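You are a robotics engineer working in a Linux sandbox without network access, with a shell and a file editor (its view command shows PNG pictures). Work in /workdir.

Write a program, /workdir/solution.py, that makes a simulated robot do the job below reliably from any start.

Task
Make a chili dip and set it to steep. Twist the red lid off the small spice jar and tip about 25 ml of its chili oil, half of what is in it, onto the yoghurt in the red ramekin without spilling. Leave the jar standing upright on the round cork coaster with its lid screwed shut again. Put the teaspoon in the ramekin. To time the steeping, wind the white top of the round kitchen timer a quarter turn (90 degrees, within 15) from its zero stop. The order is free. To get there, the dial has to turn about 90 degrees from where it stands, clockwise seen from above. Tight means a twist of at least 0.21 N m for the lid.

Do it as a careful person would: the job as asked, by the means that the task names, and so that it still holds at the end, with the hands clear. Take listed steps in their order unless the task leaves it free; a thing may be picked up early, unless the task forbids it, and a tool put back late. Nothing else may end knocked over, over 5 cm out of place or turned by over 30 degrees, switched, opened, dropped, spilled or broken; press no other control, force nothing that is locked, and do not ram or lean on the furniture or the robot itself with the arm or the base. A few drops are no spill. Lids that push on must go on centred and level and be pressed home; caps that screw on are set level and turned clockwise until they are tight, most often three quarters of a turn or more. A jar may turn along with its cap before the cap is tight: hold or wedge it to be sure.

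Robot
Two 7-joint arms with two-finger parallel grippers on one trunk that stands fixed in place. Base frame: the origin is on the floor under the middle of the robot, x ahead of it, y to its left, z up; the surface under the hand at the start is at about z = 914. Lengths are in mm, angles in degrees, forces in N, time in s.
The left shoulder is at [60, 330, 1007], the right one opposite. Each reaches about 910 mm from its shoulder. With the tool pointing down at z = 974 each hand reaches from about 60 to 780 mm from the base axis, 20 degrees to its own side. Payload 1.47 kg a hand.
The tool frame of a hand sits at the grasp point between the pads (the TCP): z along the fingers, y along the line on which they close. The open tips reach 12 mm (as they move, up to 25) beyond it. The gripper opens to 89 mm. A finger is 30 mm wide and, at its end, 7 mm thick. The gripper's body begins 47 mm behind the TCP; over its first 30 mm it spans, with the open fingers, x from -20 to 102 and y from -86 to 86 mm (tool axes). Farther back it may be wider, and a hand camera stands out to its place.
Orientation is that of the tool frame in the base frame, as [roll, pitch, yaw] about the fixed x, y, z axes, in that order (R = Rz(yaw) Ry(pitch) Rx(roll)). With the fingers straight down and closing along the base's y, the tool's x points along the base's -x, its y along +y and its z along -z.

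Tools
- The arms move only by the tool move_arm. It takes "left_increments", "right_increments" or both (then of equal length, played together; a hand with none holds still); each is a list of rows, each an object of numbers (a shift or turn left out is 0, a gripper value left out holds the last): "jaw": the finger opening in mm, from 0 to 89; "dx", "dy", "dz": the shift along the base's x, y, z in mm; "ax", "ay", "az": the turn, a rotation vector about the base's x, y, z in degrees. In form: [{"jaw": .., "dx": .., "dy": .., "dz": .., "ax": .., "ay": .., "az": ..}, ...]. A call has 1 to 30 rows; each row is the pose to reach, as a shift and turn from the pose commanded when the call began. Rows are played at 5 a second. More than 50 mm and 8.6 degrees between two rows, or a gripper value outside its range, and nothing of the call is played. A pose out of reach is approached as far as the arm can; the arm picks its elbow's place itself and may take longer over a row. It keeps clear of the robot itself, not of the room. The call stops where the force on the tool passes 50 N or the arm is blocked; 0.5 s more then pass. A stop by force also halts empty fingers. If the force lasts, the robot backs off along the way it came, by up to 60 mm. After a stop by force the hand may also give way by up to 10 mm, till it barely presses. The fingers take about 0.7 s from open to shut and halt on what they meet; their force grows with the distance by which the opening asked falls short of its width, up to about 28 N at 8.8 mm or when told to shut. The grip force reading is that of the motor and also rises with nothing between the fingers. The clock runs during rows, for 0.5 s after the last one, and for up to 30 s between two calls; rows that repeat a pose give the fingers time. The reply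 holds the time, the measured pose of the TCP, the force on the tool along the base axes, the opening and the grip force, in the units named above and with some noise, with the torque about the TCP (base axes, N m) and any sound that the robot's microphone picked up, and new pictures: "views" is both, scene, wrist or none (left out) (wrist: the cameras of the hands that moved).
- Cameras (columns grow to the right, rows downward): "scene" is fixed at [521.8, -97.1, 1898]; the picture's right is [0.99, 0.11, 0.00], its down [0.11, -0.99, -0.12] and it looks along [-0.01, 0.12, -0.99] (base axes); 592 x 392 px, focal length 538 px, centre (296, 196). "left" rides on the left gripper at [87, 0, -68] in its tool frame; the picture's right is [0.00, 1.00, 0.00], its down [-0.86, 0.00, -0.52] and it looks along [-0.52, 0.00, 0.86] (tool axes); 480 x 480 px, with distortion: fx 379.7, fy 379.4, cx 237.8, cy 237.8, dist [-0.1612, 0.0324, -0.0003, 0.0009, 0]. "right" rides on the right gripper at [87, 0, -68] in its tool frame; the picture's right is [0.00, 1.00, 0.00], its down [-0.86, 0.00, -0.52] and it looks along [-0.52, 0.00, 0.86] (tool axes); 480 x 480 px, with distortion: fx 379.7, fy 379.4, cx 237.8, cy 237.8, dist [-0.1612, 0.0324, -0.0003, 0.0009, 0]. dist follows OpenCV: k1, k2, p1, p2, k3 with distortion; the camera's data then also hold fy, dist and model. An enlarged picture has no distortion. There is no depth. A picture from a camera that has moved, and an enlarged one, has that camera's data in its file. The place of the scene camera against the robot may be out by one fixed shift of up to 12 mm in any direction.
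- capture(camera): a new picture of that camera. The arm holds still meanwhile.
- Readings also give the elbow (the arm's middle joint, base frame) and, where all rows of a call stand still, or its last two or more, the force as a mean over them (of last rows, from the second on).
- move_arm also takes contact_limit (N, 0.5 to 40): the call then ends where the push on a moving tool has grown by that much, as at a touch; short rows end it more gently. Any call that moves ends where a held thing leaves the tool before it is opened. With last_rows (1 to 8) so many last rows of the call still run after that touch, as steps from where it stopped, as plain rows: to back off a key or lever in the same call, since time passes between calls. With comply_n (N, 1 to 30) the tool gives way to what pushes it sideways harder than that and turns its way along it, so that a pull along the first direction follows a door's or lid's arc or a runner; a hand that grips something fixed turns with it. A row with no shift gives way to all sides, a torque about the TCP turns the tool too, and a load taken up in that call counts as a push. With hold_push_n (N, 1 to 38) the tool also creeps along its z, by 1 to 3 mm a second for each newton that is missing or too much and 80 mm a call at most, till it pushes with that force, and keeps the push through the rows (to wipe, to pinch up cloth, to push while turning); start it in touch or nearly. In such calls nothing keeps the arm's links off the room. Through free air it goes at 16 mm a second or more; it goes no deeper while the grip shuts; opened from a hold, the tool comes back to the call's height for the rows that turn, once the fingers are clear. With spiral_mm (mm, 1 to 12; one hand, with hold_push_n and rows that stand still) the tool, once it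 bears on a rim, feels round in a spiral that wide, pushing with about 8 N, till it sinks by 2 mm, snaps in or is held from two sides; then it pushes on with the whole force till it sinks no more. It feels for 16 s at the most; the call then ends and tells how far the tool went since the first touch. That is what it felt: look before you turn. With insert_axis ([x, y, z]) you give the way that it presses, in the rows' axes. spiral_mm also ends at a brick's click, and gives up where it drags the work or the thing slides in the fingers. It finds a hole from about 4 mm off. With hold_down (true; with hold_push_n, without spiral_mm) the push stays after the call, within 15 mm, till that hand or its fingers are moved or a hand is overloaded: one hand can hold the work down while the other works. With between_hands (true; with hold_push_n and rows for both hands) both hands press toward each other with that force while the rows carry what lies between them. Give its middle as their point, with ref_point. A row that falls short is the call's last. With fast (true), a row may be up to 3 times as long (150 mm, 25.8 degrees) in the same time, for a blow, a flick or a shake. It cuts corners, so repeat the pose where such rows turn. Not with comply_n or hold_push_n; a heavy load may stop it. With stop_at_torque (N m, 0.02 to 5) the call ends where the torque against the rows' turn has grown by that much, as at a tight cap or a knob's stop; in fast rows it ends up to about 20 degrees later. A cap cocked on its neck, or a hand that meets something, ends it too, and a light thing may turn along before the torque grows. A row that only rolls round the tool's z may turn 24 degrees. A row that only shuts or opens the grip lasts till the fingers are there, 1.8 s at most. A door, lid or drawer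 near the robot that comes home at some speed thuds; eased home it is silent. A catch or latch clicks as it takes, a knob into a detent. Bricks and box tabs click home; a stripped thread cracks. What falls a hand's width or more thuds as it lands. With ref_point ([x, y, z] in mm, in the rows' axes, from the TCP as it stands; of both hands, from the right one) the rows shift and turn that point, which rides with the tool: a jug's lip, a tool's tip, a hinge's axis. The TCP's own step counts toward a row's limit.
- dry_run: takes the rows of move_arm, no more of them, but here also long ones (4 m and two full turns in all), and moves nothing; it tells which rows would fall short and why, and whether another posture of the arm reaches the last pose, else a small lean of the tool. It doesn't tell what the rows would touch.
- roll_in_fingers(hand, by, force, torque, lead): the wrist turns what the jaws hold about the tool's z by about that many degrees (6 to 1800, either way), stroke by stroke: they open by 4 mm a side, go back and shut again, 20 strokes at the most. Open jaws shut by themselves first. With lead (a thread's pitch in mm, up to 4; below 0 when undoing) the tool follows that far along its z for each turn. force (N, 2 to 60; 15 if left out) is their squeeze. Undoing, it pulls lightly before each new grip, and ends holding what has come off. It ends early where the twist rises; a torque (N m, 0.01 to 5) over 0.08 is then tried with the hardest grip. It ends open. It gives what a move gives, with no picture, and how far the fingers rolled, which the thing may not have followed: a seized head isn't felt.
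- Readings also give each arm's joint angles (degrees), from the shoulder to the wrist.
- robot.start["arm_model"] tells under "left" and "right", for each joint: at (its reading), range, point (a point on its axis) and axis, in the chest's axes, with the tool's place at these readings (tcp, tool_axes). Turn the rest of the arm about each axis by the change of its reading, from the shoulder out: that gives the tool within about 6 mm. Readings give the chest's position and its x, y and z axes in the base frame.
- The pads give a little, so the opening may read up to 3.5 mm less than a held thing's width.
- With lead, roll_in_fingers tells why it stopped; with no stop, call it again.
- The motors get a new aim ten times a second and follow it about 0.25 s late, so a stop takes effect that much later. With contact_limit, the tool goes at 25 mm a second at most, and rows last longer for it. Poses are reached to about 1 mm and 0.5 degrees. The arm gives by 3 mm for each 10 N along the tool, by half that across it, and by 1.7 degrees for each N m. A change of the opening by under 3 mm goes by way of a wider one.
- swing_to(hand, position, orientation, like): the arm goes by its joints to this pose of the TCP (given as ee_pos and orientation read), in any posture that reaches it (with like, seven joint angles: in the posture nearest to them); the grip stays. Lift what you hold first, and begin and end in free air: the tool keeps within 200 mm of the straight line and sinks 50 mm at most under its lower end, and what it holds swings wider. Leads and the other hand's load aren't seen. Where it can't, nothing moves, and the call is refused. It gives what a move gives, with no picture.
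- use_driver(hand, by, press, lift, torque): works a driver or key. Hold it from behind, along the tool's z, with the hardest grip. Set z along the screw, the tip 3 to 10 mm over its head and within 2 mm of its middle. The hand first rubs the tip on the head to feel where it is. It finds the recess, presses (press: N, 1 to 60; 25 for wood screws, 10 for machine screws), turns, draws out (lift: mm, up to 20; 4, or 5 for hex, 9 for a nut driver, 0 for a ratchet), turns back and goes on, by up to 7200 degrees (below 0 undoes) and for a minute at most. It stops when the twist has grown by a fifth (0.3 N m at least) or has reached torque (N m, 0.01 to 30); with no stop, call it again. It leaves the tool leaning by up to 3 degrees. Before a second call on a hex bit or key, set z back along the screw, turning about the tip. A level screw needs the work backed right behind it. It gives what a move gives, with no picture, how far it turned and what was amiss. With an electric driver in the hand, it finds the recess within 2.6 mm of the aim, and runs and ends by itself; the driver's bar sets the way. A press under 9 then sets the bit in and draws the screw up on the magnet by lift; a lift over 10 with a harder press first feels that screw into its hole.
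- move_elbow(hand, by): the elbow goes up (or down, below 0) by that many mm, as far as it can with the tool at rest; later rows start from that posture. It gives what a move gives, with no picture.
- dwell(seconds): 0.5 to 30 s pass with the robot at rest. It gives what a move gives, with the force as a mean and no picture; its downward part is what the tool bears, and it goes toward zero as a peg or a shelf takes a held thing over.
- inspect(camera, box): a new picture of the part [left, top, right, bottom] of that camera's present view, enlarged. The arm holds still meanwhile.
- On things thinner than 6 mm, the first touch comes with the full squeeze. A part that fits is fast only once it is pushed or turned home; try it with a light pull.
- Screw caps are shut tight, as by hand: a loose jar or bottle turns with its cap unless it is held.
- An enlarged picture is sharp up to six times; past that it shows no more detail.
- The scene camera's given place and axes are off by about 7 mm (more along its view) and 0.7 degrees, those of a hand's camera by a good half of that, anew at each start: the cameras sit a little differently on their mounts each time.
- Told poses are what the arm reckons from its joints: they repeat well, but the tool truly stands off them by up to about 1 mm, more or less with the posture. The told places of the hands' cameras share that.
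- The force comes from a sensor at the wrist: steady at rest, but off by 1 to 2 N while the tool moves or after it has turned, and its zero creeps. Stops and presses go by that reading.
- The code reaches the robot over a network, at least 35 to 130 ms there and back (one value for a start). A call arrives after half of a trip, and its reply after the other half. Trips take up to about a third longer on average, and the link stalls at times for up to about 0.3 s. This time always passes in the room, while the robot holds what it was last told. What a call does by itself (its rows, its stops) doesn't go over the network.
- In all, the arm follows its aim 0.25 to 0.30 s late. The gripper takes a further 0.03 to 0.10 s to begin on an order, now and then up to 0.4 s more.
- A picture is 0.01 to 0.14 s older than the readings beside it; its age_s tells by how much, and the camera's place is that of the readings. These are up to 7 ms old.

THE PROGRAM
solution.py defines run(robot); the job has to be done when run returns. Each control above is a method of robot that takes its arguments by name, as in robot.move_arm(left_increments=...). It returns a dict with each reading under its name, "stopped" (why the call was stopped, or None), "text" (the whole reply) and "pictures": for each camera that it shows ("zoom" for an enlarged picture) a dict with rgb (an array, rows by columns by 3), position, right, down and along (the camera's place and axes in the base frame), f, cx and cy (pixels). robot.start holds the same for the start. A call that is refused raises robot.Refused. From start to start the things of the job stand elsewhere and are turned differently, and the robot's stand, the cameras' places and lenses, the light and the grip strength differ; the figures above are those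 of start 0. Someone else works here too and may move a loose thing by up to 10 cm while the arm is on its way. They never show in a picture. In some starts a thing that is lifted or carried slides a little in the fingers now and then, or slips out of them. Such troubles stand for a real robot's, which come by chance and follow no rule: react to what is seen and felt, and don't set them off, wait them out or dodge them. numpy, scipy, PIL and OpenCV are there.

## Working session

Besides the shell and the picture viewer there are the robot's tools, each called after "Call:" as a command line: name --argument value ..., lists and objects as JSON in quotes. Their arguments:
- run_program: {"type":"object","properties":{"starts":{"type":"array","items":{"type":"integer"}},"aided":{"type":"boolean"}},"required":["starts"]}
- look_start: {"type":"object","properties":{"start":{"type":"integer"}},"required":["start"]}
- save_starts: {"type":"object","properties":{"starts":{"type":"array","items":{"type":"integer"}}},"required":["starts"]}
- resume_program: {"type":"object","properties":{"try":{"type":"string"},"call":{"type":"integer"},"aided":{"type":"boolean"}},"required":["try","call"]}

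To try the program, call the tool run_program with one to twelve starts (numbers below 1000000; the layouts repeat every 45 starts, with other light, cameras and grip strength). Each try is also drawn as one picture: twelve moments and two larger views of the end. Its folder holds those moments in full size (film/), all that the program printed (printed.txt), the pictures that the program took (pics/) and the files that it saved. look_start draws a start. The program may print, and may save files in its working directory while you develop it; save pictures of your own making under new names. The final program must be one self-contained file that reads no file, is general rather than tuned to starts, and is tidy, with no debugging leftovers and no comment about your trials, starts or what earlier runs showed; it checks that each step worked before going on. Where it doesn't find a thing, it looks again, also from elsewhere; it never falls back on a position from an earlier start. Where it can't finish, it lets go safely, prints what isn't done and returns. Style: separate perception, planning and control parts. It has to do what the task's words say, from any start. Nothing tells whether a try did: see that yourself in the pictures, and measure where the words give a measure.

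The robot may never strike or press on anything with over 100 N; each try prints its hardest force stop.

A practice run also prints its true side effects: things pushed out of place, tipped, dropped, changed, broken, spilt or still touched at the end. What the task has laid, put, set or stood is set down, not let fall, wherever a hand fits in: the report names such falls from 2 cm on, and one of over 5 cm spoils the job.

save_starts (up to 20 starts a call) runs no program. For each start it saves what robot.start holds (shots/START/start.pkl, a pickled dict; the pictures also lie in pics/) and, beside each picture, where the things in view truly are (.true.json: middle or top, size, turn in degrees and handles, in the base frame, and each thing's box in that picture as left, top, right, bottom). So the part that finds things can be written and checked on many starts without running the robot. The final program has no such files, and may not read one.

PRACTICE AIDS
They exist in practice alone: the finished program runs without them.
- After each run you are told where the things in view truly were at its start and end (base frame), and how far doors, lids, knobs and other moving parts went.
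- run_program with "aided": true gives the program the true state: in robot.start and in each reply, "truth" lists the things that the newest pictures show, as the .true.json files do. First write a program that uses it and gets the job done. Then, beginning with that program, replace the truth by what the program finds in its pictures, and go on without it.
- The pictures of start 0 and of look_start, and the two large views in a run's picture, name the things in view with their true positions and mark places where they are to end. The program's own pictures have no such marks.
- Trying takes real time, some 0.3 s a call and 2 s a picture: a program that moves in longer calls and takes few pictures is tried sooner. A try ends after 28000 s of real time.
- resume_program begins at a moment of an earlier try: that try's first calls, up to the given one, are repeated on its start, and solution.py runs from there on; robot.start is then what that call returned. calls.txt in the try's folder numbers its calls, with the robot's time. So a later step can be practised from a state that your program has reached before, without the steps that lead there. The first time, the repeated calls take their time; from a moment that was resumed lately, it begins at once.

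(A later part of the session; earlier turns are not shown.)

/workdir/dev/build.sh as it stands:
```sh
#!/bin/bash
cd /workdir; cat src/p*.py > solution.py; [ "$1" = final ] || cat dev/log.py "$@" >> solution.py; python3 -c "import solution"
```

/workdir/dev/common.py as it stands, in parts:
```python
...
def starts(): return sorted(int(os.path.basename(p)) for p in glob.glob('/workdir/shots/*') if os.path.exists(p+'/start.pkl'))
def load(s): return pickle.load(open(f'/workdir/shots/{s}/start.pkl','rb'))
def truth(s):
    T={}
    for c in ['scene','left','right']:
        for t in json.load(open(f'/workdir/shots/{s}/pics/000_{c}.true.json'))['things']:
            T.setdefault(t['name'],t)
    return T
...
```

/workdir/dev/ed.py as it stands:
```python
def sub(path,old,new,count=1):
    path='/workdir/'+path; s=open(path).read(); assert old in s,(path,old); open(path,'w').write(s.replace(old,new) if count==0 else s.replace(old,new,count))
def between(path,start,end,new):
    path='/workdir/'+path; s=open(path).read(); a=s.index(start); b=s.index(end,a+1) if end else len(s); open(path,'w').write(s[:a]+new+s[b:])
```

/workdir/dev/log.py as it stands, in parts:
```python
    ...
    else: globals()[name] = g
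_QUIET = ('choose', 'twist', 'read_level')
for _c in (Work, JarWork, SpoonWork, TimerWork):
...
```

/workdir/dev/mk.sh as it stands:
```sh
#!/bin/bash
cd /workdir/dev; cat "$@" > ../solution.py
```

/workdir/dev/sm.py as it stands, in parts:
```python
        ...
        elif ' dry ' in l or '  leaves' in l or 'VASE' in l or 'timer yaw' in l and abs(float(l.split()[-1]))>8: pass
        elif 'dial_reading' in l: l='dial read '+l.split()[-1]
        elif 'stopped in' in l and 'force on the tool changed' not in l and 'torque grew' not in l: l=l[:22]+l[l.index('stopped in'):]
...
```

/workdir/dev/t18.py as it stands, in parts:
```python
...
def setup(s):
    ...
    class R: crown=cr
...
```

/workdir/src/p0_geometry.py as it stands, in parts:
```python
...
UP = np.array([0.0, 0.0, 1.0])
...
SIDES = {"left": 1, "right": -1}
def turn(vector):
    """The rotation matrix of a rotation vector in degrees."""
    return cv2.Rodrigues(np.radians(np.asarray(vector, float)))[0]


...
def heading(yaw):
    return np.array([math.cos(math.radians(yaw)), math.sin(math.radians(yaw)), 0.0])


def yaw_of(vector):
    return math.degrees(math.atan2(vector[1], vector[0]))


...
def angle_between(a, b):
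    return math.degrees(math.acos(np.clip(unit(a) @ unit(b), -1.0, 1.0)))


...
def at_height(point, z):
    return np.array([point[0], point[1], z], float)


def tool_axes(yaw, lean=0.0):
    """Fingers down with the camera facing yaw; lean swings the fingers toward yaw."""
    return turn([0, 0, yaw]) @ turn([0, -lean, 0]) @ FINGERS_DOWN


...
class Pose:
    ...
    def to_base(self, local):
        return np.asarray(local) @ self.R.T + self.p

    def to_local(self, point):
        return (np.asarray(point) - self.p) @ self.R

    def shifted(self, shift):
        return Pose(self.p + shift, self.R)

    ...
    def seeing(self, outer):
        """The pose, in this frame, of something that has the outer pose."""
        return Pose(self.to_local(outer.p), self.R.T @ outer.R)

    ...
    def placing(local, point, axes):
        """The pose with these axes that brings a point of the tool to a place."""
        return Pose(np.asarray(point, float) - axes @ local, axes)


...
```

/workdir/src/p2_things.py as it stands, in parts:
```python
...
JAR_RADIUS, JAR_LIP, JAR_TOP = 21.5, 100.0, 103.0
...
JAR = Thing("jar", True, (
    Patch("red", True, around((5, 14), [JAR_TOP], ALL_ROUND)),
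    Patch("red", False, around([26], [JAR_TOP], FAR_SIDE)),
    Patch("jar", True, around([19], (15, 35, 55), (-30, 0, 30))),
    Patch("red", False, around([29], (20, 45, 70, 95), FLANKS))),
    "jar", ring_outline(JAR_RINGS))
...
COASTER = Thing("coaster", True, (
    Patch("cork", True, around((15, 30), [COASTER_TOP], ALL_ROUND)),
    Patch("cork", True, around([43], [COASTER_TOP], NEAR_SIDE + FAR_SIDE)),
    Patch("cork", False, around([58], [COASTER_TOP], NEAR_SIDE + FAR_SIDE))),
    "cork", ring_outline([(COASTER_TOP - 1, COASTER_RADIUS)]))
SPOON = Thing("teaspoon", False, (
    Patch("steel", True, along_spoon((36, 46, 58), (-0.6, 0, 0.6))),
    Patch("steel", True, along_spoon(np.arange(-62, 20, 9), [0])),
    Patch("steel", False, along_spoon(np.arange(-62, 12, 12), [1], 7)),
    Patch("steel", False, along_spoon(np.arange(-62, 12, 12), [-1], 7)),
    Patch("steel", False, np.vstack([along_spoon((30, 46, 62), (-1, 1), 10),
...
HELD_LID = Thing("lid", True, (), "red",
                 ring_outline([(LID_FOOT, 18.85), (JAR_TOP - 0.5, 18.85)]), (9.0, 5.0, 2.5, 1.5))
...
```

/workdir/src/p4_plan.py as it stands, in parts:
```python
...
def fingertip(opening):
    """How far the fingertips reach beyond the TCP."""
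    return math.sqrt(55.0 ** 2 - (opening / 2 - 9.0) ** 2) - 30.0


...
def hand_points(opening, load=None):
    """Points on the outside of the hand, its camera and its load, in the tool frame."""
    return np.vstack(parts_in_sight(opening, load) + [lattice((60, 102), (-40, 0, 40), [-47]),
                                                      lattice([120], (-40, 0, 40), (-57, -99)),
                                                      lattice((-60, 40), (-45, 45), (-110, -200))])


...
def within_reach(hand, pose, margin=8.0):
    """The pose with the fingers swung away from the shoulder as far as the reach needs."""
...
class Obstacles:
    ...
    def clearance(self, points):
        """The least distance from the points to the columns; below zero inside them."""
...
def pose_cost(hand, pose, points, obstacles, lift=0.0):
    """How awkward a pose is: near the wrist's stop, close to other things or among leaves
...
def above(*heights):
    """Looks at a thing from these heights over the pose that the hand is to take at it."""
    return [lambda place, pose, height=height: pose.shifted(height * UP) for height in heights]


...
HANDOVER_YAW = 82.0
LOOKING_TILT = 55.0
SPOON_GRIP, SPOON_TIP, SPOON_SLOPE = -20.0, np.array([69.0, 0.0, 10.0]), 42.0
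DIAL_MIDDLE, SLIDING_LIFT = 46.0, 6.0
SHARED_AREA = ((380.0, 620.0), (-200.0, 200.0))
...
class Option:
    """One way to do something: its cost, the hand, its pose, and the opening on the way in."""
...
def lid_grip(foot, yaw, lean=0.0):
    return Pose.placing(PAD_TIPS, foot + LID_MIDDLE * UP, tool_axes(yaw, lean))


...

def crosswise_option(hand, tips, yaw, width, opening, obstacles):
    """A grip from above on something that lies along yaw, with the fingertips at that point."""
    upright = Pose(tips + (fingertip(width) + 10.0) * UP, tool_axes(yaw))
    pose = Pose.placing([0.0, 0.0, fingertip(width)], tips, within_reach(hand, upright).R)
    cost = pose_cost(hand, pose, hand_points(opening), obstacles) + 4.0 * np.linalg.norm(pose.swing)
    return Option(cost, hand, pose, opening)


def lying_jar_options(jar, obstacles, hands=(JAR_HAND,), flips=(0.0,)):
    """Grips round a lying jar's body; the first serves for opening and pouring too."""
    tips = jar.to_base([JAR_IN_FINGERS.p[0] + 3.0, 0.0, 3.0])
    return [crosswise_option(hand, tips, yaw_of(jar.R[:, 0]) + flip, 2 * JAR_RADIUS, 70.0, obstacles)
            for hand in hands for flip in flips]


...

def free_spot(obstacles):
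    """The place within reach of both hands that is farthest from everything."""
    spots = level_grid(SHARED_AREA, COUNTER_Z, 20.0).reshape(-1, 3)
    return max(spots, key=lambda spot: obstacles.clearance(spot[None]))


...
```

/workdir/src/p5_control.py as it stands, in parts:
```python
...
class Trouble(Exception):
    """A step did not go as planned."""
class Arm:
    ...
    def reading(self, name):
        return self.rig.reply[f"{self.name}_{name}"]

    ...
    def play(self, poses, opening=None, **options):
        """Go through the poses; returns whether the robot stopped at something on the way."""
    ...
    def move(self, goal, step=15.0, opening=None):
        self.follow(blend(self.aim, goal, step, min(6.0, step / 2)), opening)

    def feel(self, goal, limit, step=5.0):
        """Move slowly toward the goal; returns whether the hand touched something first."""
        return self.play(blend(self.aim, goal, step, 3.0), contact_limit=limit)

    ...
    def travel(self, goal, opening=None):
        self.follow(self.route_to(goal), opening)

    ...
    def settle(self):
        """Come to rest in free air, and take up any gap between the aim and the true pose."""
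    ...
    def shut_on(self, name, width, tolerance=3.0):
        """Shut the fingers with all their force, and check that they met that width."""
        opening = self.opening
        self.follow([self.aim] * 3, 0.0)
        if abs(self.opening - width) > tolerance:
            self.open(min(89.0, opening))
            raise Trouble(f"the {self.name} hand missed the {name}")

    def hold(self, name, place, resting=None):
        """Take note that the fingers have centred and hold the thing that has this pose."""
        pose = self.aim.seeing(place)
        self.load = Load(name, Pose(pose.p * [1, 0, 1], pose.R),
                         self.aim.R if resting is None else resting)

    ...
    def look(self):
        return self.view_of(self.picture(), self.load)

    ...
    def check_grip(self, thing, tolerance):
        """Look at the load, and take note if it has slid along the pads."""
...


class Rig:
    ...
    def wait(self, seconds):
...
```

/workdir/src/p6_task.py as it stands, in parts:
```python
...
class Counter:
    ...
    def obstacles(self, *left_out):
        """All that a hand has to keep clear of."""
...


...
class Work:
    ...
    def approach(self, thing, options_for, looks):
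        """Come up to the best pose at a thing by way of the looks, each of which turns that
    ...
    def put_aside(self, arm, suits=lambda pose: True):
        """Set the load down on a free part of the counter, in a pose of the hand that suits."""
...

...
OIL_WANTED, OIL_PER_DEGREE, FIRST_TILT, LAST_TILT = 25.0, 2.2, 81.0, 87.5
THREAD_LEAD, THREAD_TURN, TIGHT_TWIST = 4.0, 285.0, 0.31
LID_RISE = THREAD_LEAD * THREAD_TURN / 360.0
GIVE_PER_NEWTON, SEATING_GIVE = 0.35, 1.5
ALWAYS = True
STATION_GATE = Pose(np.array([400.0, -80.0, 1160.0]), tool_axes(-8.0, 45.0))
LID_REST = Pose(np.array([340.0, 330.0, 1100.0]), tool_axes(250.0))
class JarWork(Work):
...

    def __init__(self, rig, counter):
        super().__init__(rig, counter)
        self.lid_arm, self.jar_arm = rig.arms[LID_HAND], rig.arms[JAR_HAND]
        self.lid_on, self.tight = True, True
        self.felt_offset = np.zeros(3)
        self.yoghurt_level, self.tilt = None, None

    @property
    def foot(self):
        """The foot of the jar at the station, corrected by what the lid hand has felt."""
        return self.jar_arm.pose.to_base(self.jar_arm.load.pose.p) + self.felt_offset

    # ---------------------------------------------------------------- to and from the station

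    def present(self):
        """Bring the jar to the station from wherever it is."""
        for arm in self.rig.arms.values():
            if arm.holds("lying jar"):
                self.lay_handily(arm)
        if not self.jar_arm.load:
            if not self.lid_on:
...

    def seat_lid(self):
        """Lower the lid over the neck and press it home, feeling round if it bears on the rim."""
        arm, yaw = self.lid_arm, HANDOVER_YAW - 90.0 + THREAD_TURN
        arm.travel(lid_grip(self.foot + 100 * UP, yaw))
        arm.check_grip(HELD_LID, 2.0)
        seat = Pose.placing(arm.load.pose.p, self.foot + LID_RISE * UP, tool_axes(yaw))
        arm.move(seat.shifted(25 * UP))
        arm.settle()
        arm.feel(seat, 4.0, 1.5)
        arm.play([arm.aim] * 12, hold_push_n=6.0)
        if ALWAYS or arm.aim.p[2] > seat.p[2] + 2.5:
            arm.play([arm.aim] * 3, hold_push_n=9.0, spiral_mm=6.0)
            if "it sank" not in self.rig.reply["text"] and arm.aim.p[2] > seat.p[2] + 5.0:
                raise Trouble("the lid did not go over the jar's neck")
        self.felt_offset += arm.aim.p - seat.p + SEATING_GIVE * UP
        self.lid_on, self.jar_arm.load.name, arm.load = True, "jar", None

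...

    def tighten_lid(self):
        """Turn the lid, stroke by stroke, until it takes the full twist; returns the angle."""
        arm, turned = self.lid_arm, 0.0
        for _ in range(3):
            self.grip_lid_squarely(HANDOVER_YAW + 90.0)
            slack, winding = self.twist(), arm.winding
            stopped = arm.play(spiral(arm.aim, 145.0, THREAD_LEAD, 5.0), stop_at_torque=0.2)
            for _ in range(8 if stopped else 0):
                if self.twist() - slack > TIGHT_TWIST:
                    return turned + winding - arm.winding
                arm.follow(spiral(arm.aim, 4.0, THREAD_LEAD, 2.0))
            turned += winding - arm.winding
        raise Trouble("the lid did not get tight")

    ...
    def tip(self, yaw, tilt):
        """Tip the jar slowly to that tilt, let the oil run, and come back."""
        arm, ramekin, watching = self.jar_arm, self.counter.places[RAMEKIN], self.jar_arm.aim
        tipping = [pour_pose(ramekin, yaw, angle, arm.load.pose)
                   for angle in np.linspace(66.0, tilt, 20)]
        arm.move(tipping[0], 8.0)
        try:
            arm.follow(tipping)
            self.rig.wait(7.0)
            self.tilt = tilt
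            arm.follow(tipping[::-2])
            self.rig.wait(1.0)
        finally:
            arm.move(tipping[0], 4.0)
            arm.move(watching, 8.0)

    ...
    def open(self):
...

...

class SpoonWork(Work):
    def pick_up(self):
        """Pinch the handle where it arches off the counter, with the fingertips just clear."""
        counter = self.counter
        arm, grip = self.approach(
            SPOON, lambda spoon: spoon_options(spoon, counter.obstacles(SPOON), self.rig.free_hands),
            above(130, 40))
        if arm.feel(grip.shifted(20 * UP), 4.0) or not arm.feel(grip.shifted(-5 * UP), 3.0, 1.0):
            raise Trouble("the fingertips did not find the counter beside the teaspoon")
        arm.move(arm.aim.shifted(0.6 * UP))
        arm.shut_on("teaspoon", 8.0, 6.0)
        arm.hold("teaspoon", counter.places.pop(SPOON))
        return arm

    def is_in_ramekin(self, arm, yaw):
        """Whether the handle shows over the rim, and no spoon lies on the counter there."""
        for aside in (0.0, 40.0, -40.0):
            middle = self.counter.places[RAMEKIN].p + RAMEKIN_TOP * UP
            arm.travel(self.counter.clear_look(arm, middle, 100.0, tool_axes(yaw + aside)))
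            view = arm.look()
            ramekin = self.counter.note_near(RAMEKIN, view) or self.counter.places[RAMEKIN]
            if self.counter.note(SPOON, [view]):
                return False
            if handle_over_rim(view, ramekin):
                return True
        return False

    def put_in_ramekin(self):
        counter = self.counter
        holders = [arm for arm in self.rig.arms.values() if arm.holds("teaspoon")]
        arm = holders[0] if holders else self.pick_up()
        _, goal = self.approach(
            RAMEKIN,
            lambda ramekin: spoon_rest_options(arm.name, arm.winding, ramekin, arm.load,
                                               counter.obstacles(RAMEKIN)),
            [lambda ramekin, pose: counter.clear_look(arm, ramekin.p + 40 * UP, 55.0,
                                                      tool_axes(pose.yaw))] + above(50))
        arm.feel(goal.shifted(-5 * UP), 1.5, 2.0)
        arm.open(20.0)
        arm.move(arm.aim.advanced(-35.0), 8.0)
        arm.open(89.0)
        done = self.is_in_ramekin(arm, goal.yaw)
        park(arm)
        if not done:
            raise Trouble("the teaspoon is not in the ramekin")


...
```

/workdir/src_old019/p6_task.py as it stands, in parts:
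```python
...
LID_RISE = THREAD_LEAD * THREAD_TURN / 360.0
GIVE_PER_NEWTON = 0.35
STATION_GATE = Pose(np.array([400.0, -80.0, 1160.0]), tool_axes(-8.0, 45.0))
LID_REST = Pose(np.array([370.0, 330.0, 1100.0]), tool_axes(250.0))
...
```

```bash
cd /workdir && for s in 3 43 16; do echo == $s; grep -n "refit_held\|spice jar in right\|< twist\|> seat_lid\|> hand_back\|> grasp\|> take_lid" runs/022_start$s/log.txt | uniq -f1 | cut -c1-150; done; grep "> tighten_lid" -A48 runs/022_start3/log.txt | tail -17 | cut -c1-200; for s in 6 13 20 3; do grep "> seat_lid" -A11 runs/019_start$s/log.txt | grep "hold_push" | cut -c1-170; done
```

```text
== 3
58:> grasp(left, P[ 369.1  167.1 1023. ]y67s[0. 0.], jar's lid, 39.00)
64:> grasp(right, P[ 500.   40. 1105.]y-8s[ -0. -90.], jar, 42.00)
69:      held spice jar in right off [ 0.6 -0.5  0.1] tilt 0 expected 0
70:< refit_held jar [45.  0.  3.] -> [45.4  0.   1.8]
71:> take_lid_off()
95:      held spice jar in right off [ 0.3 -0.3 -0.3] tilt 55 expected 55
105:      held spice jar in right off [ 0.2 -0.3 -0.4] tilt 55 expected 55
122:      held spice jar in right off [ 0.1  0.1 -0.5] tilt 55 expected 55
139:      held spice jar in right off [-0.2 -0.2 -0.2] tilt 54 expected 55
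152:      held spice jar in right off [ 0.2  0.3 -0.1] tilt 0 expected 0
154:< refit_held jar [45.  0.  3.] -> [45.8  0.   1.3]
155:> seat_lid()
158:      held spice jar in right off [ 0.2  0.4 -0.1] tilt 0 expected 0
160:< refit_held lid [ -0.2   0.  109. ] -> [ -2.2   0.  111.9]
183:< twist = 0.04
186:< twist = -0.28
189:< twist = 0.26
192:< twist = 0.31
195:< twist = 0.35
201:< twist = 0.73
204:> hand_back()
207:      held spice jar in right off [ 0.7 -0.   0. ] tilt 0 expected 0
208:< refit_held jar [45.  0.  3.] -> [45.7  0.   1.4]
212:> grasp(left, P[ 502.2   40.7 1160.1]y82s[-0.  8.], jar, 39.00)
342:> grasp(left, P[513.7 305.5 973. ]y32s[ -0. -30.], dial, 62.00)
381:> grasp(left, P[517.4  39.1 975. ]y93s[0. 0.], dial, 62.00)
433:> grasp(left, P[512.1  35.1 973. ]y33s[ -0. -30.], dial, 62.00)
== 43
62:> grasp(right, P[273.4 174.7 940.6]y5s[0. 0.], jar, 42.00)
69:      SLID spice jar in right off [ 3.6  0.8 -0.9] tilt 0 expected 0
70:< refit_held jar [48.   0.   5.1] -> [50.5  0.   5.9]
71:> take_lid_off()
102:      SLID spice jar in right off [3.9 0.2 0.4] tilt 55 expected 55
127:      SLID spice jar in right off [ 4.   0.2 -0.2] tilt 55 expected 55
144:      SLID spice jar in right off [ 4.   0.6 -0.3] tilt 55 expected 55
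157:      SLID spice jar in right off [ 4.   0.5 -0.8] tilt 0 expected 0
159:< refit_held jar [48.   0.   5.1] -> [49.6 -0.   7.5]
160:> seat_lid()
163:      SLID spice jar in right off [ 3.9  0.5 -0.8] tilt 0 expected 0
165:< refit_held lid [  0.7  -0.  109.2] -> [ -0.7   0.  113.9]
187:< twist = -0.00
190:< twist = -0.23
193:< twist = 0.28
196:< twist = 0.34
199:> hand_back()
202:      SLID spice jar in right off [ 3.7  0.3 -0.3] tilt 0 expected 0
203:< refit_held jar [48.   0.   5.1] -> [49.5  0.   7.6]
207:> grasp(left, P[ 503.9   41.3 1154.4]y82s[-0.  8.], jar, 39.00)
340:> grasp(left, P[418.8 318.1 975. ]y138s[0. 0.], dial, 62.00)
== 16
60:> grasp(left, P[ 424.6  -31.2 1023. ]y50s[0. 0.], jar's lid, 39.00)
66:> grasp(right, P[ 500.   40. 1105.]y-8s[ -0. -90.], jar, 42.00)
71:      held spice jar in right off [-0.   0.3 -1. ] tilt 0 expected 0
72:< refit_held jar [45.  0.  3.] -> [46.  -0.   0.2]
73:> take_lid_off()
97:      held spice jar in right off [-0.7  0.1 -0.9] tilt 55 expected 55
120:      held spice jar in right off [ 0.1 -0.3 -1.1] tilt 55 expected 55
137:      held spice jar in right off [ 0.1 -0.3 -1.3] tilt 55 expected 55
150:      held spice jar in right off [ 0.4  0.  -0.7] tilt 1 expected 0
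152:< refit_held jar [45.  0.  3.] -> [45.8 -0.   1.2]
153:> seat_lid()
156:      held spice jar in right off [ 0.4  0.  -0.7] tilt 1 expected 0
158:< refit_held lid [  0.1   0.  109. ] -> [ -0.2  -0.  110.1]
180:< twist = -0.02
183:< twist = -0.18
186:< twist = 0.24
189:< twist = 0.31
192:> hand_back()
195:      held spice jar in right off [ 0.2 -0.1 -1.3] tilt 2 expected 0
196:< refit_held jar [45.  0.  3.] -> [44.9  0.   3.2]
200:> grasp(left, P[ 501.4   50.5 1165.5]y82s[ 0. 40.], jar, 39.00)
321:> grasp(left, P[275.1  65.4 975. ]y74s[0. 0.], dial, 62.00)
< twist = 0.35
   144 t286 l n2  p[502.0, 38.2, 1160.4] o[179.9, -0.5, -92.3] F[-0.9, -2.2, 0.5] T[-0.1, -0.05, 0.73] w38.6 j7 -57.2
   145 dwell LF[-0.9, -2.4, 0.3] LT[-0.08, -0.07, 0.73] RF[0.1, 2.5, -2.3] RT[-0.09, -0.14, -0.73]
< twist = 0.73
< tighten_lid = 86.11
> stand_on_coaster()
> hand_back()
> present()
   147 capture right t289
      held spice jar in right off [ 0.7 -0.   0. ] tilt 0 expected 0
< refit_held jar [45.  0.  3.] -> [45.7  0.   1.4]
> reach_for_lid()
   148 t291 l n2  p[502.1, 38.8, 1160.4] o[179.8, -0.5, -93.4] F[-0.3, 0.3, 0.2] T[-0.03, -0.06, -0.02] w58.1 j7 -58.3
   149 t292 l n4  p[502.2, 40.6, 1159.8] o[-179.9, -8.0, -97.4] F[-0.4, -0.2, 0.3] T[0.06, -0.07, -0.02] w58.1 j7 -65.6
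> grasp(left, P[ 502.2   40.7 1160.1]y82s[-0.  8.], jar, 39.00)
   150 t293 l n1 {'contact_limit': 6.0} p[502.1, 40.6, 1160.3] o[-179.8, -8.0, -97.3] F[0.0, 0.1, -0.3] T[-0.02, 0.0, 0.0] w57.7 j7 -65.5
   151 t294 l n3  p[502.2, 40.6, 1160.3] o[-179.8, -8.0, -97.3] F[-0.1, 0.0, -0.3] T[0.0, -0.03, 0.01] w38.6 j7 -65.5
   119 t240 l n12 {'hold_push_n': 6.0} p[504.2, 44.0, 1178.4] o[179.6, 0.2, 97.0] F[0.1, -0.1, 6.3] T[-0.11, -0.03, -0.01] w38.8 j7 108.3
   120 t256 l n3 {'hold_push_n': 9.0, 'spiral_mm': 6.0} p[504.8, 38.4, 1178.0] o[180.0, 0.2, 95.3] F[0.7, 2.8, 7.8] T[-0.01, 0.07, -0.04] w38.8 j7 108.1 the left tool wen
   121 t260 l n16 {'hold_push_n': 5.0, 'stop_at_torque': 0.3} p[505.2, 37.6, 1166.8] o[-179.7, 0.3, -94.9] F[-0.3, 3.8, 3.6] T[0.29, -0.04, 0.02] w38.8 j7 -69.7
   124 t244 l n12 {'hold_push_n': 6.0} p[502.0, 42.5, 1178.8] o[179.9, 0.2, 97.0] F[0.1, -0.2, 5.5] T[-0.03, -0.02, 0.0] w38.9 j7 127.4
   125 t255 l n3 {'hold_push_n': 9.0, 'spiral_mm': 6.0} p[502.2, 38.8, 1166.8] o[179.9, 0.0, 96.1] F[0.0, 0.5, 2.9] T[0.04, 0.0, -0.01] w38.9 j7 127.1 the left tool went 
   126 t259 l n16 {'hold_push_n': 5.0, 'stop_at_torque': 0.3} p[502.6, 40.0, 1163.1] o[-179.7, 0.2, -94.1] F[-1.4, -0.5, 4.0] T[0.13, -0.03, 0.04] w38.9 j7 -59.7
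   119 t242 l n12 {'hold_push_n': 6.0} p[503.5, 41.9, 1178.1] o[179.8, 0.2, 97.0] F[-0.1, -0.3, 6.3] T[-0.1, -0.03, 0.01] w38.3 j7 125.6
   120 t256 l n3 {'hold_push_n': 9.0, 'spiral_mm': 6.0} p[502.5, 38.6, 1166.9] o[-180.0, -0.3, 97.1] F[0.9, -0.1, 2.4] T[0.04, -0.13, 0.0] w38.3 j7 126.4 the left tool we
   121 t259 l n16 {'hold_push_n': 5.0, 'stop_at_torque': 0.3} p[503.2, 38.9, 1162.9] o[-179.9, 0.0, -93.3] F[-2.0, -0.6, 4.3] T[-0.03, 0.03, 0.04] w38.3 j7 -60.1
   121 t241 l n12 {'hold_push_n': 6.0} p[501.7, 43.1, 1180.6] o[179.9, 0.5, 96.8] F[0.3, -0.1, 6.3] T[-0.11, 0.03, 0.0] w38.6 j7 127.5
   122 t245 l n16 {'hold_push_n': 5.0, 'stop_at_torque': 0.3} p[502.8, 37.8, 1168.7] o[-179.9, -1.1, -93.1] F[-0.1, 1.5, 5.3] T[-0.02, 0.21, 0.04] w38.6 j7 -58.5
```

```bash
cd /workdir && cat > /tmp/ed3.py <<'E'
import sys,re; sys.path.insert(0,'/workdir/dev')
from ed import *
p='src/p6_task.py'
between(p,'    def seat_lid(','    def tighten_lid(','''    def lid_offset(self):
        """How far the held lid seems to be from where its thread begins."""
        arm = self.lid_arm
        return arm.pose.to_base(arm.load.pose.p) - self.foot - LID_RISE * UP

    def seat_lid(self):
        """Lower the lid over the neck and press it home, feeling round if it bears on the rim.
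        Failing that, the side on which it bore tells where to aim next."""
        arm, yaw = self.lid_arm, HANDOVER_YAW - 90.0 + THREAD_TURN
        arm.travel(lid_grip(self.foot + 100 * UP, yaw))
        arm.check_grip(HELD_LID, 3.5)
        seat = Pose.placing(arm.load.pose.p, self.foot + LID_RISE * UP, tool_axes(yaw))
        arm.move(seat.shifted(25 * UP))
        arm.settle()
        unloaded = arm.torque
        arm.feel(seat, 4.0, 1.5)
        arm.play([arm.aim] * 12, hold_push_n=6.0)
        if self.lid_offset()[2] > 4.0:
            bearing = np.cross(UP, arm.torque - unloaded)
            arm.play([arm.aim] * 3, hold_push_n=9.0, spiral_mm=6.0)
            if "it sank" not in self.rig.reply["text"] and self.lid_offset()[2] > 6.5:
                self.felt_offset += 3.0 * heading(yaw_of(bearing))
                raise Trouble("the lid did not go over the jar's neck")
        self.felt_offset += self.lid_offset() / 2
        self.lid_on, self.jar_arm.load.name, arm.load = True, "jar", None

    def twist(self):
        """The torque with which the lid hand turns clockwise."""
        self.rig.wait(0.7)
        return -self.lid_arm.torque @ self.lid_arm.aim.R[:, 2]

''')
sub(p,'GIVE_PER_NEWTON, SEATING_GIVE = 0.35, 1.5\nALWAYS = True\n','GIVE_PER_NEWTON = 0.35\n')
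sub(p,'4.0, 285.0, 0.31','4.0, 285.0, 0.29')
sub(p,'slack, winding = self.twist(), arm.winding','winding = arm.winding')
sub(p,'self.twist() - slack > TIGHT_TWIST','self.twist() > TIGHT_TWIST')
sub('src/p5_control.py','''    @property
    def winding(self):''','''    @property
    def torque(self):
        return np.array(self.reading("ft_torque"), float)

    @property
    def winding(self):''')
between(p,'    def pick_up(','    def is_in_ramekin','''    def pick_up(self):
        """Pinch the spoon with the fingertips just clear of the counter."""
        counter = self.counter
        arm, grip = self.approach(
            SPOON,
            lambda spoon: spoon_options(spoon, counter.obstacles(SPOON), self.rig.free_hands),
            above(130, 40))
        width = spoon_width(counter.places[SPOON].to_local(grip.p)[0])
        if arm.feel(grip.shifted(12 * UP), 4.0) or not arm.feel(grip.shifted(-5 * UP), 3.0, 1.0):
            raise Trouble("the fingertips did not find the counter beside the teaspoon")
        arm.move(arm.aim.shifted((0.6 + fingertip(width) - fingertip(arm.opening)) * UP))
        arm.shut_on("teaspoon", width, 6.0)
        arm.hold("teaspoon", counter.places.pop(SPOON))
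        return arm

''')
sub(p,'''        arm = holders[0] if holders else self.pick_up()
''','''        arm = holders[0] if holders else self.pick_up()
        if not is_handy(arm.load.pose):
            self.put_aside(arm)
            arm = self.pick_up()
''')
p='src/p4_plan.py'
sub(p,'SPOON_GRIP, SPOON_TIP, SPOON_SLOPE = -20.0, np.array([69.0, 0.0, 10.0]), 42.0\n','''SPOON_TIP, SPOON_SLOPE = np.array([69.0, 0.0, 10.0]), 42.0
# Grips on the spoon as (place along it, yaw against it, lean). The handy ones pinch the handle
# where it arches off the counter; the others only serve to get it out of a tight corner.
HANDY_GRIPS = [(-20, 0, 0), (-20, 180, 0), (-28, 0, 0), (-28, 180, 0)]
CORNER_GRIPS = [(46, 0, 0), (46, 180, 0), (46, 0, -30), (-52, 0, 0), (-52, 180, 0), (-30, 180, -30)]
''')
between(p,'def crosswise_option(','def lying_jar_options','''def crosswise_option(hand, tips, axes, width, opening, obstacles):
    """A grip from above with about these axes, and the fingertips at that point."""
    reachable = within_reach(hand, Pose.placing([0.0, 0.0, fingertip(width) + 10.0], tips, axes))
    pose = Pose.placing([0.0, 0.0, fingertip(width)], tips, reachable.R)
    cost = (pose_cost(hand, pose, hand_points(opening), obstacles)
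            + 4.0 * angle_between(pose.R[:, 2], axes[:, 2]))
    return Option(cost, hand, pose, opening)


''')
between(p,'    return [crosswise_option(hand, tips, yaw_of(jar','def free_spot','''    return [crosswise_option(hand, tips, tool_axes(yaw_of(jar.R[:, 0]) + flip), 2 * JAR_RADIUS,
                             70.0, obstacles) for hand in hands for flip in flips]


def spoon_width(place):
    return 29.0 if place > 25.0 else 8.0


def spoon_options(spoon, obstacles, hands):
    options = []
    for hand, (place, yaw, lean) in itertools.product(hands, HANDY_GRIPS + CORNER_GRIPS):
        tips = spoon.to_base([place, 0.0, 15.0 * math.sin(math.radians(abs(lean)))])
        option = crosswise_option(hand, tips, tool_axes(yaw_of(spoon.R[:, 0]) + yaw, lean),
                                  spoon_width(place), spoon_width(place) + 17.0, obstacles)
        option.cost += 30.0 * ((place, yaw, lean) in CORNER_GRIPS)
        options.append(option)
    return options


def is_handy(spoon):
    """Whether a spoon with this pose in the fingers can be sloped into the ramekin."""
    return abs(spoon.R[2, 0]) < 0.35 and spoon.to_local(np.zeros(3))[0] < 0.0


''')
E
python3 /tmp/ed3.py && dev/build.sh && cd dev && cat > t19.py <<'E'
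from t18 import *
cl=pickle.load(open('/workdir/runs/022_start39/dev.pkl','rb'))['clutter']
for s in range(45):
    if s not in starts(): continue
    T=truth(s); r=setup(s)
    if not r or 'teaspoon' not in T: print(s,'-',end='; '); continue
    c,cr,v=r; t=T['teaspoon']; sp=Pose(at_height(t['centre'],914),turn([0,0,t['yaw']]))
    if COASTER in c.places: c.places[JAR]=c.places[COASTER].shifted(6*UP)
    c.clutter=c.clutter[np.array([np.min(np.linalg.norm(sp.to_base([[a,0,0] for a in (-50,-17,17,50)])[:,:2]-q[:2],axis=1))>35 for q in c.clutter])]
    O=spoon_options(sp,c.obstacles(),SIDES); k=int(np.argmin([o.cost for o in O])); o=O[k]; hb=min(x.cost for i,x in enumerate(O) if i%10<4)
    if hb>8: print('\n',s,sp.p[:2],t['yaw'],'handy',round(hb),'best',round(o.cost),o.hand,(HANDY_GRIPS+CORNER_GRIPS)[k%10],'room',round(c.obstacles().clearance(o.pose.to_base(hand_points(o.opening)))),'handy?',is_handy(o.pose.seeing(sp)),end=' ')
E
python3 t19.py
```

```text
 0 [ 716. -131.] 71.0 handy 9 best 9 right (-20, 0, 0) room 14 handy? True 
 4 [ 730. -244.] -83.0 handy 37 best 37 right (-20, 0, 0) room 4 handy? True 
 6 [607. -74.] -167.0 handy 21 best 21 left (-20, 180, 0) room 27 handy? True 9 -; 
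 13 [ 716. -286.] 80.0 handy 47 best 47 right (-28, 180, 0) room 1 handy? True 
 14 [ 593. -251.] 165.0 handy 21 best 21 right (-28, 0, 0) room 9 handy? True 
 15 [ 654. -128.] 11.0 handy 50 best 37 left (-30, 180, -30) room 22 handy? False 
 20 [ 697. -152.] 86.0 handy 33 best 33 right (-28, 180, 0) room 5 handy? True 
 22 [ 456. -221.] 145.0 handy 8 best 8 right (-20, 180, 0) room 18 handy? True 
 26 [659. -45.] 62.0 handy 39 best 39 right (-28, 0, 0) room 3 handy? True 
 28 [ 595. -185.] 56.0 handy 11 best 11 right (-20, 180, 0) room 12 handy? True 
 29 [ 619. -175.] 65.0 handy 32 best 32 right (-28, 180, 0) room 5 handy? True 
 32 [ 757. -292.] -90.0 handy 93 best 93 right (-20, 0, 0) room -7 handy? True 
 35 [ 557. -197.] 126.0 handy 17 best 17 right (-28, 180, 0) room 10 handy? True 
 36 [ 650. -103.] -137.0 handy 39 best 36 right (46, 0, 0) room 26 handy? False 
 37 [ 737. -264.] 72.0 handy 70 best 70 right (-28, 180, 0) room -6 handy? True 
 39 [ 752. -305.] 95.0 handy 71 best 60 right (46, 0, -30) room 18 handy? False 40 -; 41 -; 44 -; 
```

```bash
cd /workdir && cat > /tmp/ed4.py <<'E'
import sys,re; sys.path.insert(0,'/workdir/dev')
from ed import *
p='src/p6_task.py'
sub(p,'''class SpoonWork(Work):
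''','''class SpoonWork(Work):
    def __init__(self, rig, counter):
        super().__init__(rig, counter)
        self.cornered = False

''')
sub(p,'''            lambda spoon: spoon_options(spoon, counter.obstacles(SPOON), self.rig.free_hands),''','''            lambda spoon: spoon_options(spoon, counter.obstacles(SPOON), self.rig.free_hands,
                                        self.cornered),''')
sub(p,'''        if arm.feel(grip.shifted(12 * UP), 4.0) or not arm.feel(grip.shifted(-5 * UP), 3.0, 1.0):
''','''        touched = arm.feel(grip.shifted(12 * UP), 4.0) or arm.feel(grip.shifted(-5 * UP), 3.0, 1.0)
        self.cornered = touched and arm.aim.p[2] > grip.p[2] + 5.0
        if self.cornered or not touched:
''')
sub(p,'''        arm.move(tipping[0], 8.0)
        try:
''','''        arm.move(tipping[0], 8.0)
        arm.look()
        try:
''')
p='src/p4_plan.py'
sub(p,'''def spoon_options(spoon, obstacles, hands):
''','''def spoon_options(spoon, obstacles, hands, cornered):
    """Grips on the spoon; the handy ones come first unless the hand has felt it cornered."""
''')
sub(p,'''        option.cost += 30.0 * ((place, yaw, lean) in CORNER_GRIPS)
''','''        if (place, yaw, lean) in CORNER_GRIPS:
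            option.cost += -100.0 if cornered else 25.0
''')
sub('dev/log.py',"_QUIET = ('choose', 'twist', 'read_level')","_QUIET = ('choose', 'twist', 'read_level', 'lid_offset')")
sub('dev/sm.py',"        elif 'dial_reading' in l:","        elif 'lid_offset =' in l: pass\n        elif 'dial_reading' in l:")
E
python3 /tmp/ed4.py && dev/build.sh
```

```text
(no output)
```

Call:
run_program --starts '[39,32,37,24]' --aided true

```text
start 39: the program ran to its end; ended at 496 s after 274 calls; force stops 0; side effects: none; picture: runs/023_start39/film.png
truly, at the start (base frame, mm): spice jar middle [508.0, 97.0, 964.0], turned 143.0 degrees; ramekin middle [445.0, -122.0, 937.0], turned -127.0 degrees; coaster middle [654.0, 36.0, 917.0], turned -141.0 degrees; teaspoon middle [752.0, -305.0, 921.0], turned 95.0 degrees; dial middle [692.0, 208.0, 962.0], turned to 0.0 degrees (shut 0.0, open 355.0); lid middle [508.0, 97.0, 1008.0], turned 143.0 degrees; grass leaves middle [646.0, 358.0, 1092.0], turned to 1.4 degrees (shut -85.0, open 70.0); grass leaves middle [694.0, 327.0, 1073.0], turned to 0.3 degrees (shut -85.0, open 70.0); grass leaves middle [725.0, 370.0, 1157.0], turned to 0.0 degrees (shut -85.0, open 70.0); kitchen timer middle [692.0, 208.0, 931.0], turned -33.0 degrees
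truly, at the end (base frame, mm): spice jar middle [652.0, 33.0, 970.0], turned -172.0 degrees; ramekin middle [445.0, -122.0, 937.0], turned -127.0 degrees; coaster middle [654.0, 36.0, 917.0], turned -141.0 degrees; teaspoon middle [463.0, -150.0, 956.0], turned 120.0 degrees; dial middle [691.0, 208.0, 962.0], turned to 89.0 degrees (shut 0.0, open 355.0); grass leaves middle [646.0, 358.0, 1092.0], turned to 1.4 degrees (shut -85.0, open 70.0)
truly, parts that move: dial turns from 0 (shut) to 355 (open) degrees: 0 at the start, 0 to 94.4 on the way, 89 at the end; grass leaves turns from -85 (shut) to 70 (open) degrees: 1.4 at the start, 0 to 1.4 on the way, 1.4 at the end; grass leaves turns from -85 (shut) to 70 (open) degrees: 0.3 at the start, 0 to 0.3 on the way, 0 at the end; grass leaves turns from -85 (shut) to 70 (open) degrees: 1.4 at the start, 1.4 to 1.4 on the way, 1.4 at the end; grass leaves turns from -85 (shut) to 70 (open) degrees: 0.2 at the start, 0.1 to 0.2 on the way, 0.2 at the end; grass leaves turns from -85 (shut) to 70 (open) degrees: 0 at the start, 0 to 0.1 on the way, 0.1 at the end; grass leaves turns from -85 (shut) to 70 (open) degrees: 0 at the start, 0 to 0.1 on the way, 0 at the end; grass leaves turns from -85 (shut) to 70 (open) degrees: 0.8 at the start, 0.8 to 0.8 on the way, 0.8 at the end
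The chili dip is steeping.
sim time 496.0 calls 274 cpu 19

start 32: the program ran to its end; ended at 507 s after 279 calls; force stops 0; side effects: none; picture: runs/023_start32/film.png
truly, at the start (base frame, mm): spice jar middle [525.0, 152.0, 964.0], turned -42.0 degrees; ramekin middle [364.0, -183.0, 937.0], turned -149.0 degrees; coaster middle [638.0, 200.0, 917.0], turned 151.0 degrees; teaspoon middle [757.0, -292.0, 921.0], turned -90.0 degrees; dial middle [507.0, 286.0, 962.0], turned to 0.0 degrees (shut 0.0, open 355.0); lid middle [525.0, 152.0, 1008.0], turned -42.0 degrees; grass leaves middle [596.0, 358.0, 1092.0], turned to 1.4 degrees (shut -85.0, open 70.0); kitchen timer middle [507.0, 286.0, 931.0], turned 91.0 degrees; grass leaves middle [644.0, 327.0, 1073.0], turned to 0.3 degrees (shut -85.0, open 70.0); grass leaves middle [621.0, 431.0, 1154.0], turned to 0.8 degrees (shut -85.0, open 70.0); grass leaves middle [598.0, 439.0, 1108.0], turned to 0.8 degrees (shut -85.0, open 70.0); grass leaves middle [655.0, 400.0, 1160.0], turned to 0.0 degrees (shut -85.0, open 70.0); grass leaves middle [675.0, 370.0, 1157.0], turned to 0.0 degrees (shut -85.0, open 70.0); grass leaves middle [717.0, 327.0, 1084.0], turned to 0.1 degrees (shut -85.0, open 70.0); grass leaves middle [730.0, 333.0, 1124.0], turned to 0.2 degrees (shut -85.0, open 70.0); grass leaves middle [734.0, 339.0, 1118.0], turned to 0.0 degrees (shut -85.0, open 70.0)
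truly, at the end (base frame, mm): spice jar middle [637.0, 199.0, 970.0], turned -10.0 degrees; ramekin middle [364.0, -183.0, 937.0], turned -149.0 degrees; coaster middle [638.0, 200.0, 917.0], turned 151.0 degrees; teaspoon middle [350.0, -159.0, 955.0], turned -62.0 degrees; dial middle [492.0, 280.0, 962.0], turned to 88.0 degrees (shut 0.0, open 355.0); grass leaves middle [595.0, 389.0, 1063.0], turned to 33.8 degrees (shut -85.0, open 70.0); grass leaves middle [625.0, 485.0, 1117.0], turned to 0.9 degrees (shut -85.0, open 70.0); grass leaves middle [639.0, 359.0, 1112.0], turned to 0.7 degrees (shut -85.0, open 70.0); grass leaves middle [653.0, 483.0, 1161.0], turned to 0.8 degrees (shut -85.0, open 70.0); kitchen timer middle [492.0, 280.0, 931.0], turned 91.0 degrees; grass leaves middle [683.0, 447.0, 1173.0], turned to -1.1 degrees (shut -85.0, open 70.0); grass leaves middle [695.0, 415.0, 1176.0], turned to -1.3 degrees (shut -85.0, open 70.0); measuring jug middle [600.0, -530.0, 986.0], turned 100.0 degrees
truly, parts that move: dial turns from 0 (shut) to 355 (open) degrees: 0 at the start, 0 to 94.9 on the way, 88 at the end; grass leaves turns from -85 (shut) to 70 (open) degrees: 1.4 at the start, 0 to 1.4 on the way, 0 at the end; grass leaves turns from -85 (shut) to 70 (open) degrees: 0.3 at the start, 0 to 0.3 on the way, 0 at the end; grass leaves turns from -85 (shut) to 70 (open) degrees: 0.8 at the start, 0.8 to 0.8 on the way, 0.8 at the end; grass leaves turns from -85 (shut) to 70 (open) degrees: 0.1 at the start, 0.1 to 0.2 on the way, 0.2 at the end; grass leaves turns from -85 (shut) to 70 (open) degrees: 0 at the start, 0 to 0.1 on the way, 0.1 at the end; grass leaves turns from -85 (shut) to 70 (open) degrees: 0 at the start, 0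 to 0.1 on the way, 0.1 at the end; grass leaves turns from -85 (shut) to 70 (open) degrees: 0.1 at the start, 0.1 to 0.1 on the way, 0.1 at the end
The chili dip is steeping.
sim time 506.6 calls 279 cpu 20

start 37: the program ran to its end; ended at 716 s after 373 calls; force stops 0; side effects: none; picture: runs/023_start37/film.png
truly, at the start (base frame, mm): spice jar middle [364.0, -105.0, 964.0], turned 168.0 degrees; ramekin middle [337.0, 37.0, 937.0], turned 97.0 degrees; coaster middle [614.0, 129.0, 917.0], turned 131.0 degrees; teaspoon middle [737.0, -264.0, 921.0], turned 72.0 degrees; dial middle [522.0, 302.0, 962.0], turned to 0.0 degrees (shut 0.0, open 355.0); lid middle [364.0, -105.0, 1008.0], turned 168.0 degrees; grass leaves middle [596.0, 358.0, 1092.0], turned to 1.4 degrees (shut -85.0, open 70.0); kitchen timer middle [522.0, 302.0, 931.0], turned -110.0 degrees
truly, at the end (base frame, mm): spice jar middle [617.0, 127.0, 970.0], turned -142.0 degrees; ramekin middle [337.0, 37.0, 937.0], turned 97.0 degrees; coaster middle [614.0, 129.0, 917.0], turned 131.0 degrees; teaspoon middle [352.0, 11.0, 955.0], turned 123.0 degrees; dial middle [522.0, 301.0, 962.0], turned to 91.5 degrees (shut 0.0, open 355.0); grass leaves middle [594.0, 430.0, 1109.0], turned to 1.6 degrees (shut -85.0, open 70.0); grass leaves middle [618.0, 422.0, 1156.0], turned to 1.6 degrees (shut -85.0, open 70.0); grass leaves middle [599.0, 349.0, 1089.0], turned to 3.1 degrees (shut -85.0, open 70.0); grass leaves middle [655.0, 394.0, 1161.0], turned to 0.3 degrees (shut -85.0, open 70.0); kitchen timer middle [522.0, 301.0, 931.0], turned -113.0 degrees; grass leaves middle [678.0, 366.0, 1157.0], turned to 0.4 degrees (shut -85.0, open 70.0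); grass leaves middle [668.0, 461.0, 1127.0], turned to 0.4 degrees (shut -85.0, open 70.0); grass leaves middle [660.0, 487.0, 1107.0], turned to 0.5 degrees (shut -85.0, open 70.0); grass leaves middle [650.0, 323.0, 1072.0], turned to 1.0 degrees (shut -85.0, open 70.0); measuring jug middle [600.0, -530.0, 986.0], turned 100.0 degrees
truly, parts that move: dial turns from 0 (shut) to 355 (open) degrees: 0 at the start, 0 to 96.7 on the way, 91.5 at the end; grass leaves turns from -85 (shut) to 70 (open) degrees: 1.4 at the start, 1.4 to 1.4 on the way, 1.4 at the end; grass leaves turns from -85 (shut) to 70 (open) degrees: 1.4 at the start, 0 to 6.1 on the way, 6 at the end; grass leaves turns from -85 (shut) to 70 (open) degrees: 0.3 at the start, 0 to 0.3 on the way, 0.3 at the end; grass leaves turns from -85 (shut) to 70 (open) degrees: 0.1 at the start, 0.1 to 0.2 on the way, 0.2 at the end; grass leaves turns from -85 (shut) to 70 (open) degrees: 0 at the start, 0 to 0.1 on the way, 0.1 at the end; grass leaves turns from -85 (shut) to 70 (open) degrees: 0.8 at the start, 0.8 to 0.8 on the way, 0.8 at the end; grass leaves turns from -85 (shut) to 70 (open) degrees: 0.1 at the start, 0.1 to 0.1 on the way, 0.1 at the end
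Trouble: the lid did not go over the jar's neck
Trouble: the lid did not go over the jar's neck
The chili dip is steeping.
sim time 715.7 calls 373 cpu 25

start 24: the program ran to its end; ended at 404 s after 224 calls; force stops 0; side effects: none; picture: runs/023_start24/film.png
truly, at the start (base frame, mm): spice jar middle [657.0, 135.0, 964.0], turned 120.0 degrees; ramekin middle [423.0, -168.0, 937.0], turned -163.0 degrees; coaster middle [644.0, -28.0, 917.0], turned 169.0 degrees; teaspoon middle [434.0, -21.0, 921.0], turned 136.0 degrees; dial middle [317.0, 80.0, 962.0], turned to 0.0 degrees (shut 0.0, open 355.0); grass leaves middle [596.0, 308.0, 1092.0], turned to 1.4 degrees (shut -85.0, open 70.0); kitchen timer middle [317.0, 80.0, 931.0], turned 76.0 degrees; grass leaves middle [598.0, 389.0, 1108.0], turned to 0.8 degrees (shut -85.0, open 70.0); grass leaves middle [621.0, 381.0, 1154.0], turned to 0.8 degrees (shut -85.0, open 70.0); grass leaves middle [644.0, 277.0, 1073.0], turned to 0.3 degrees (shut -85.0, open 70.0); grass leaves middle [655.0, 350.0, 1160.0], turned to 0.0 degrees (shut -85.0, open 70.0); grass leaves middle [675.0, 320.0, 1157.0], turned to 0.0 degrees (shut -85.0, open 70.0); lid middle [657.0, 135.0, 1008.0], turned 120.0 degrees; grass leaves middle [717.0, 277.0, 1084.0], turned to 0.1 degrees (shut -85.0, open 70.0); grass leaves middle [674.0, 414.0, 1125.0], turned to 0.0 degrees (shut -85.0, open 70.0); artificial grass bunch middle [724.0, 356.0, 1141.0], turned 0.0 degrees
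truly, at the end (base frame, mm): spice jar middle [643.0, -29.0, 970.0], turned 141.0 degrees; ramekin middle [423.0, -168.0, 937.0], turned -163.0 degrees; coaster middle [644.0, -27.0, 917.0], turned 169.0 degrees; teaspoon middle [433.0, -195.0, 955.0], turned 129.0 degrees; dial middle [317.0, 79.0, 962.0], turned to 93.2 degrees (shut 0.0, open 355.0); grass leaves middle [598.0, 389.0, 1108.0], turned to 0.8 degrees (shut -85.0, open 70.0); grass leaves middle [621.0, 381.0, 1154.0], turned to 0.8 degrees (shut -85.0, open 70.0); grass leaves middle [596.0, 308.0, 1092.0], turned to 1.4 degrees (shut -85.0, open 70.0); grass leaves middle [655.0, 350.0, 1160.0], turned to 0.0 degrees (shut -85.0, open 70.0); grass leaves middle [675.0, 320.0, 1157.0], turned to 0.0 degrees (shut -85.0, open 70.0); grass leaves middle [644.0, 277.0, 1073.0], turned to 0.3 degrees (shut -85.0, open 70.0); succulent middle [600.0, -370.0, 966.0], turned 20.0 degrees
truly, parts that move: dial turns from 0 (shut) to 355 (open) degrees: 0 at the start, 0 to 95.7 on the way, 93.2 at the end; grass leaves turns from -85 (shut) to 70 (open) degrees: 1.4 at the start, 0 to 1.4 on the way, 0 at the end; grass leaves turns from -85 (shut) to 70 (open) degrees: 0.8 at the start, 0.8 to 0.8 on the way, 0.8 at the end; grass leaves turns from -85 (shut) to 70 (open) degrees: 0.3 at the start, 0 to 0.3 on the way, 0.3 at the end; grass leaves turns from -85 (shut) to 70 (open) degrees: 0.1 at the start, 0.1 to 0.2 on the way, 0.1 at the end; grass leaves turns from -85 (shut) to 70 (open) degrees: 0 at the start, 0 to 0 on the way, 0 at the end; grass leaves turns from -85 (shut) to 70 (open) degrees: 0.1 at the start, 0 to 0.1 on the way, 0 at the end; grass leaves turns from -85 (shut) to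 70 (open) degrees: 0.1 at the start, 0.1 to 0.1 on the way, 0.1 at the end
The chili dip is steeping.
sim time 404.3 calls 224 cpu 15
```

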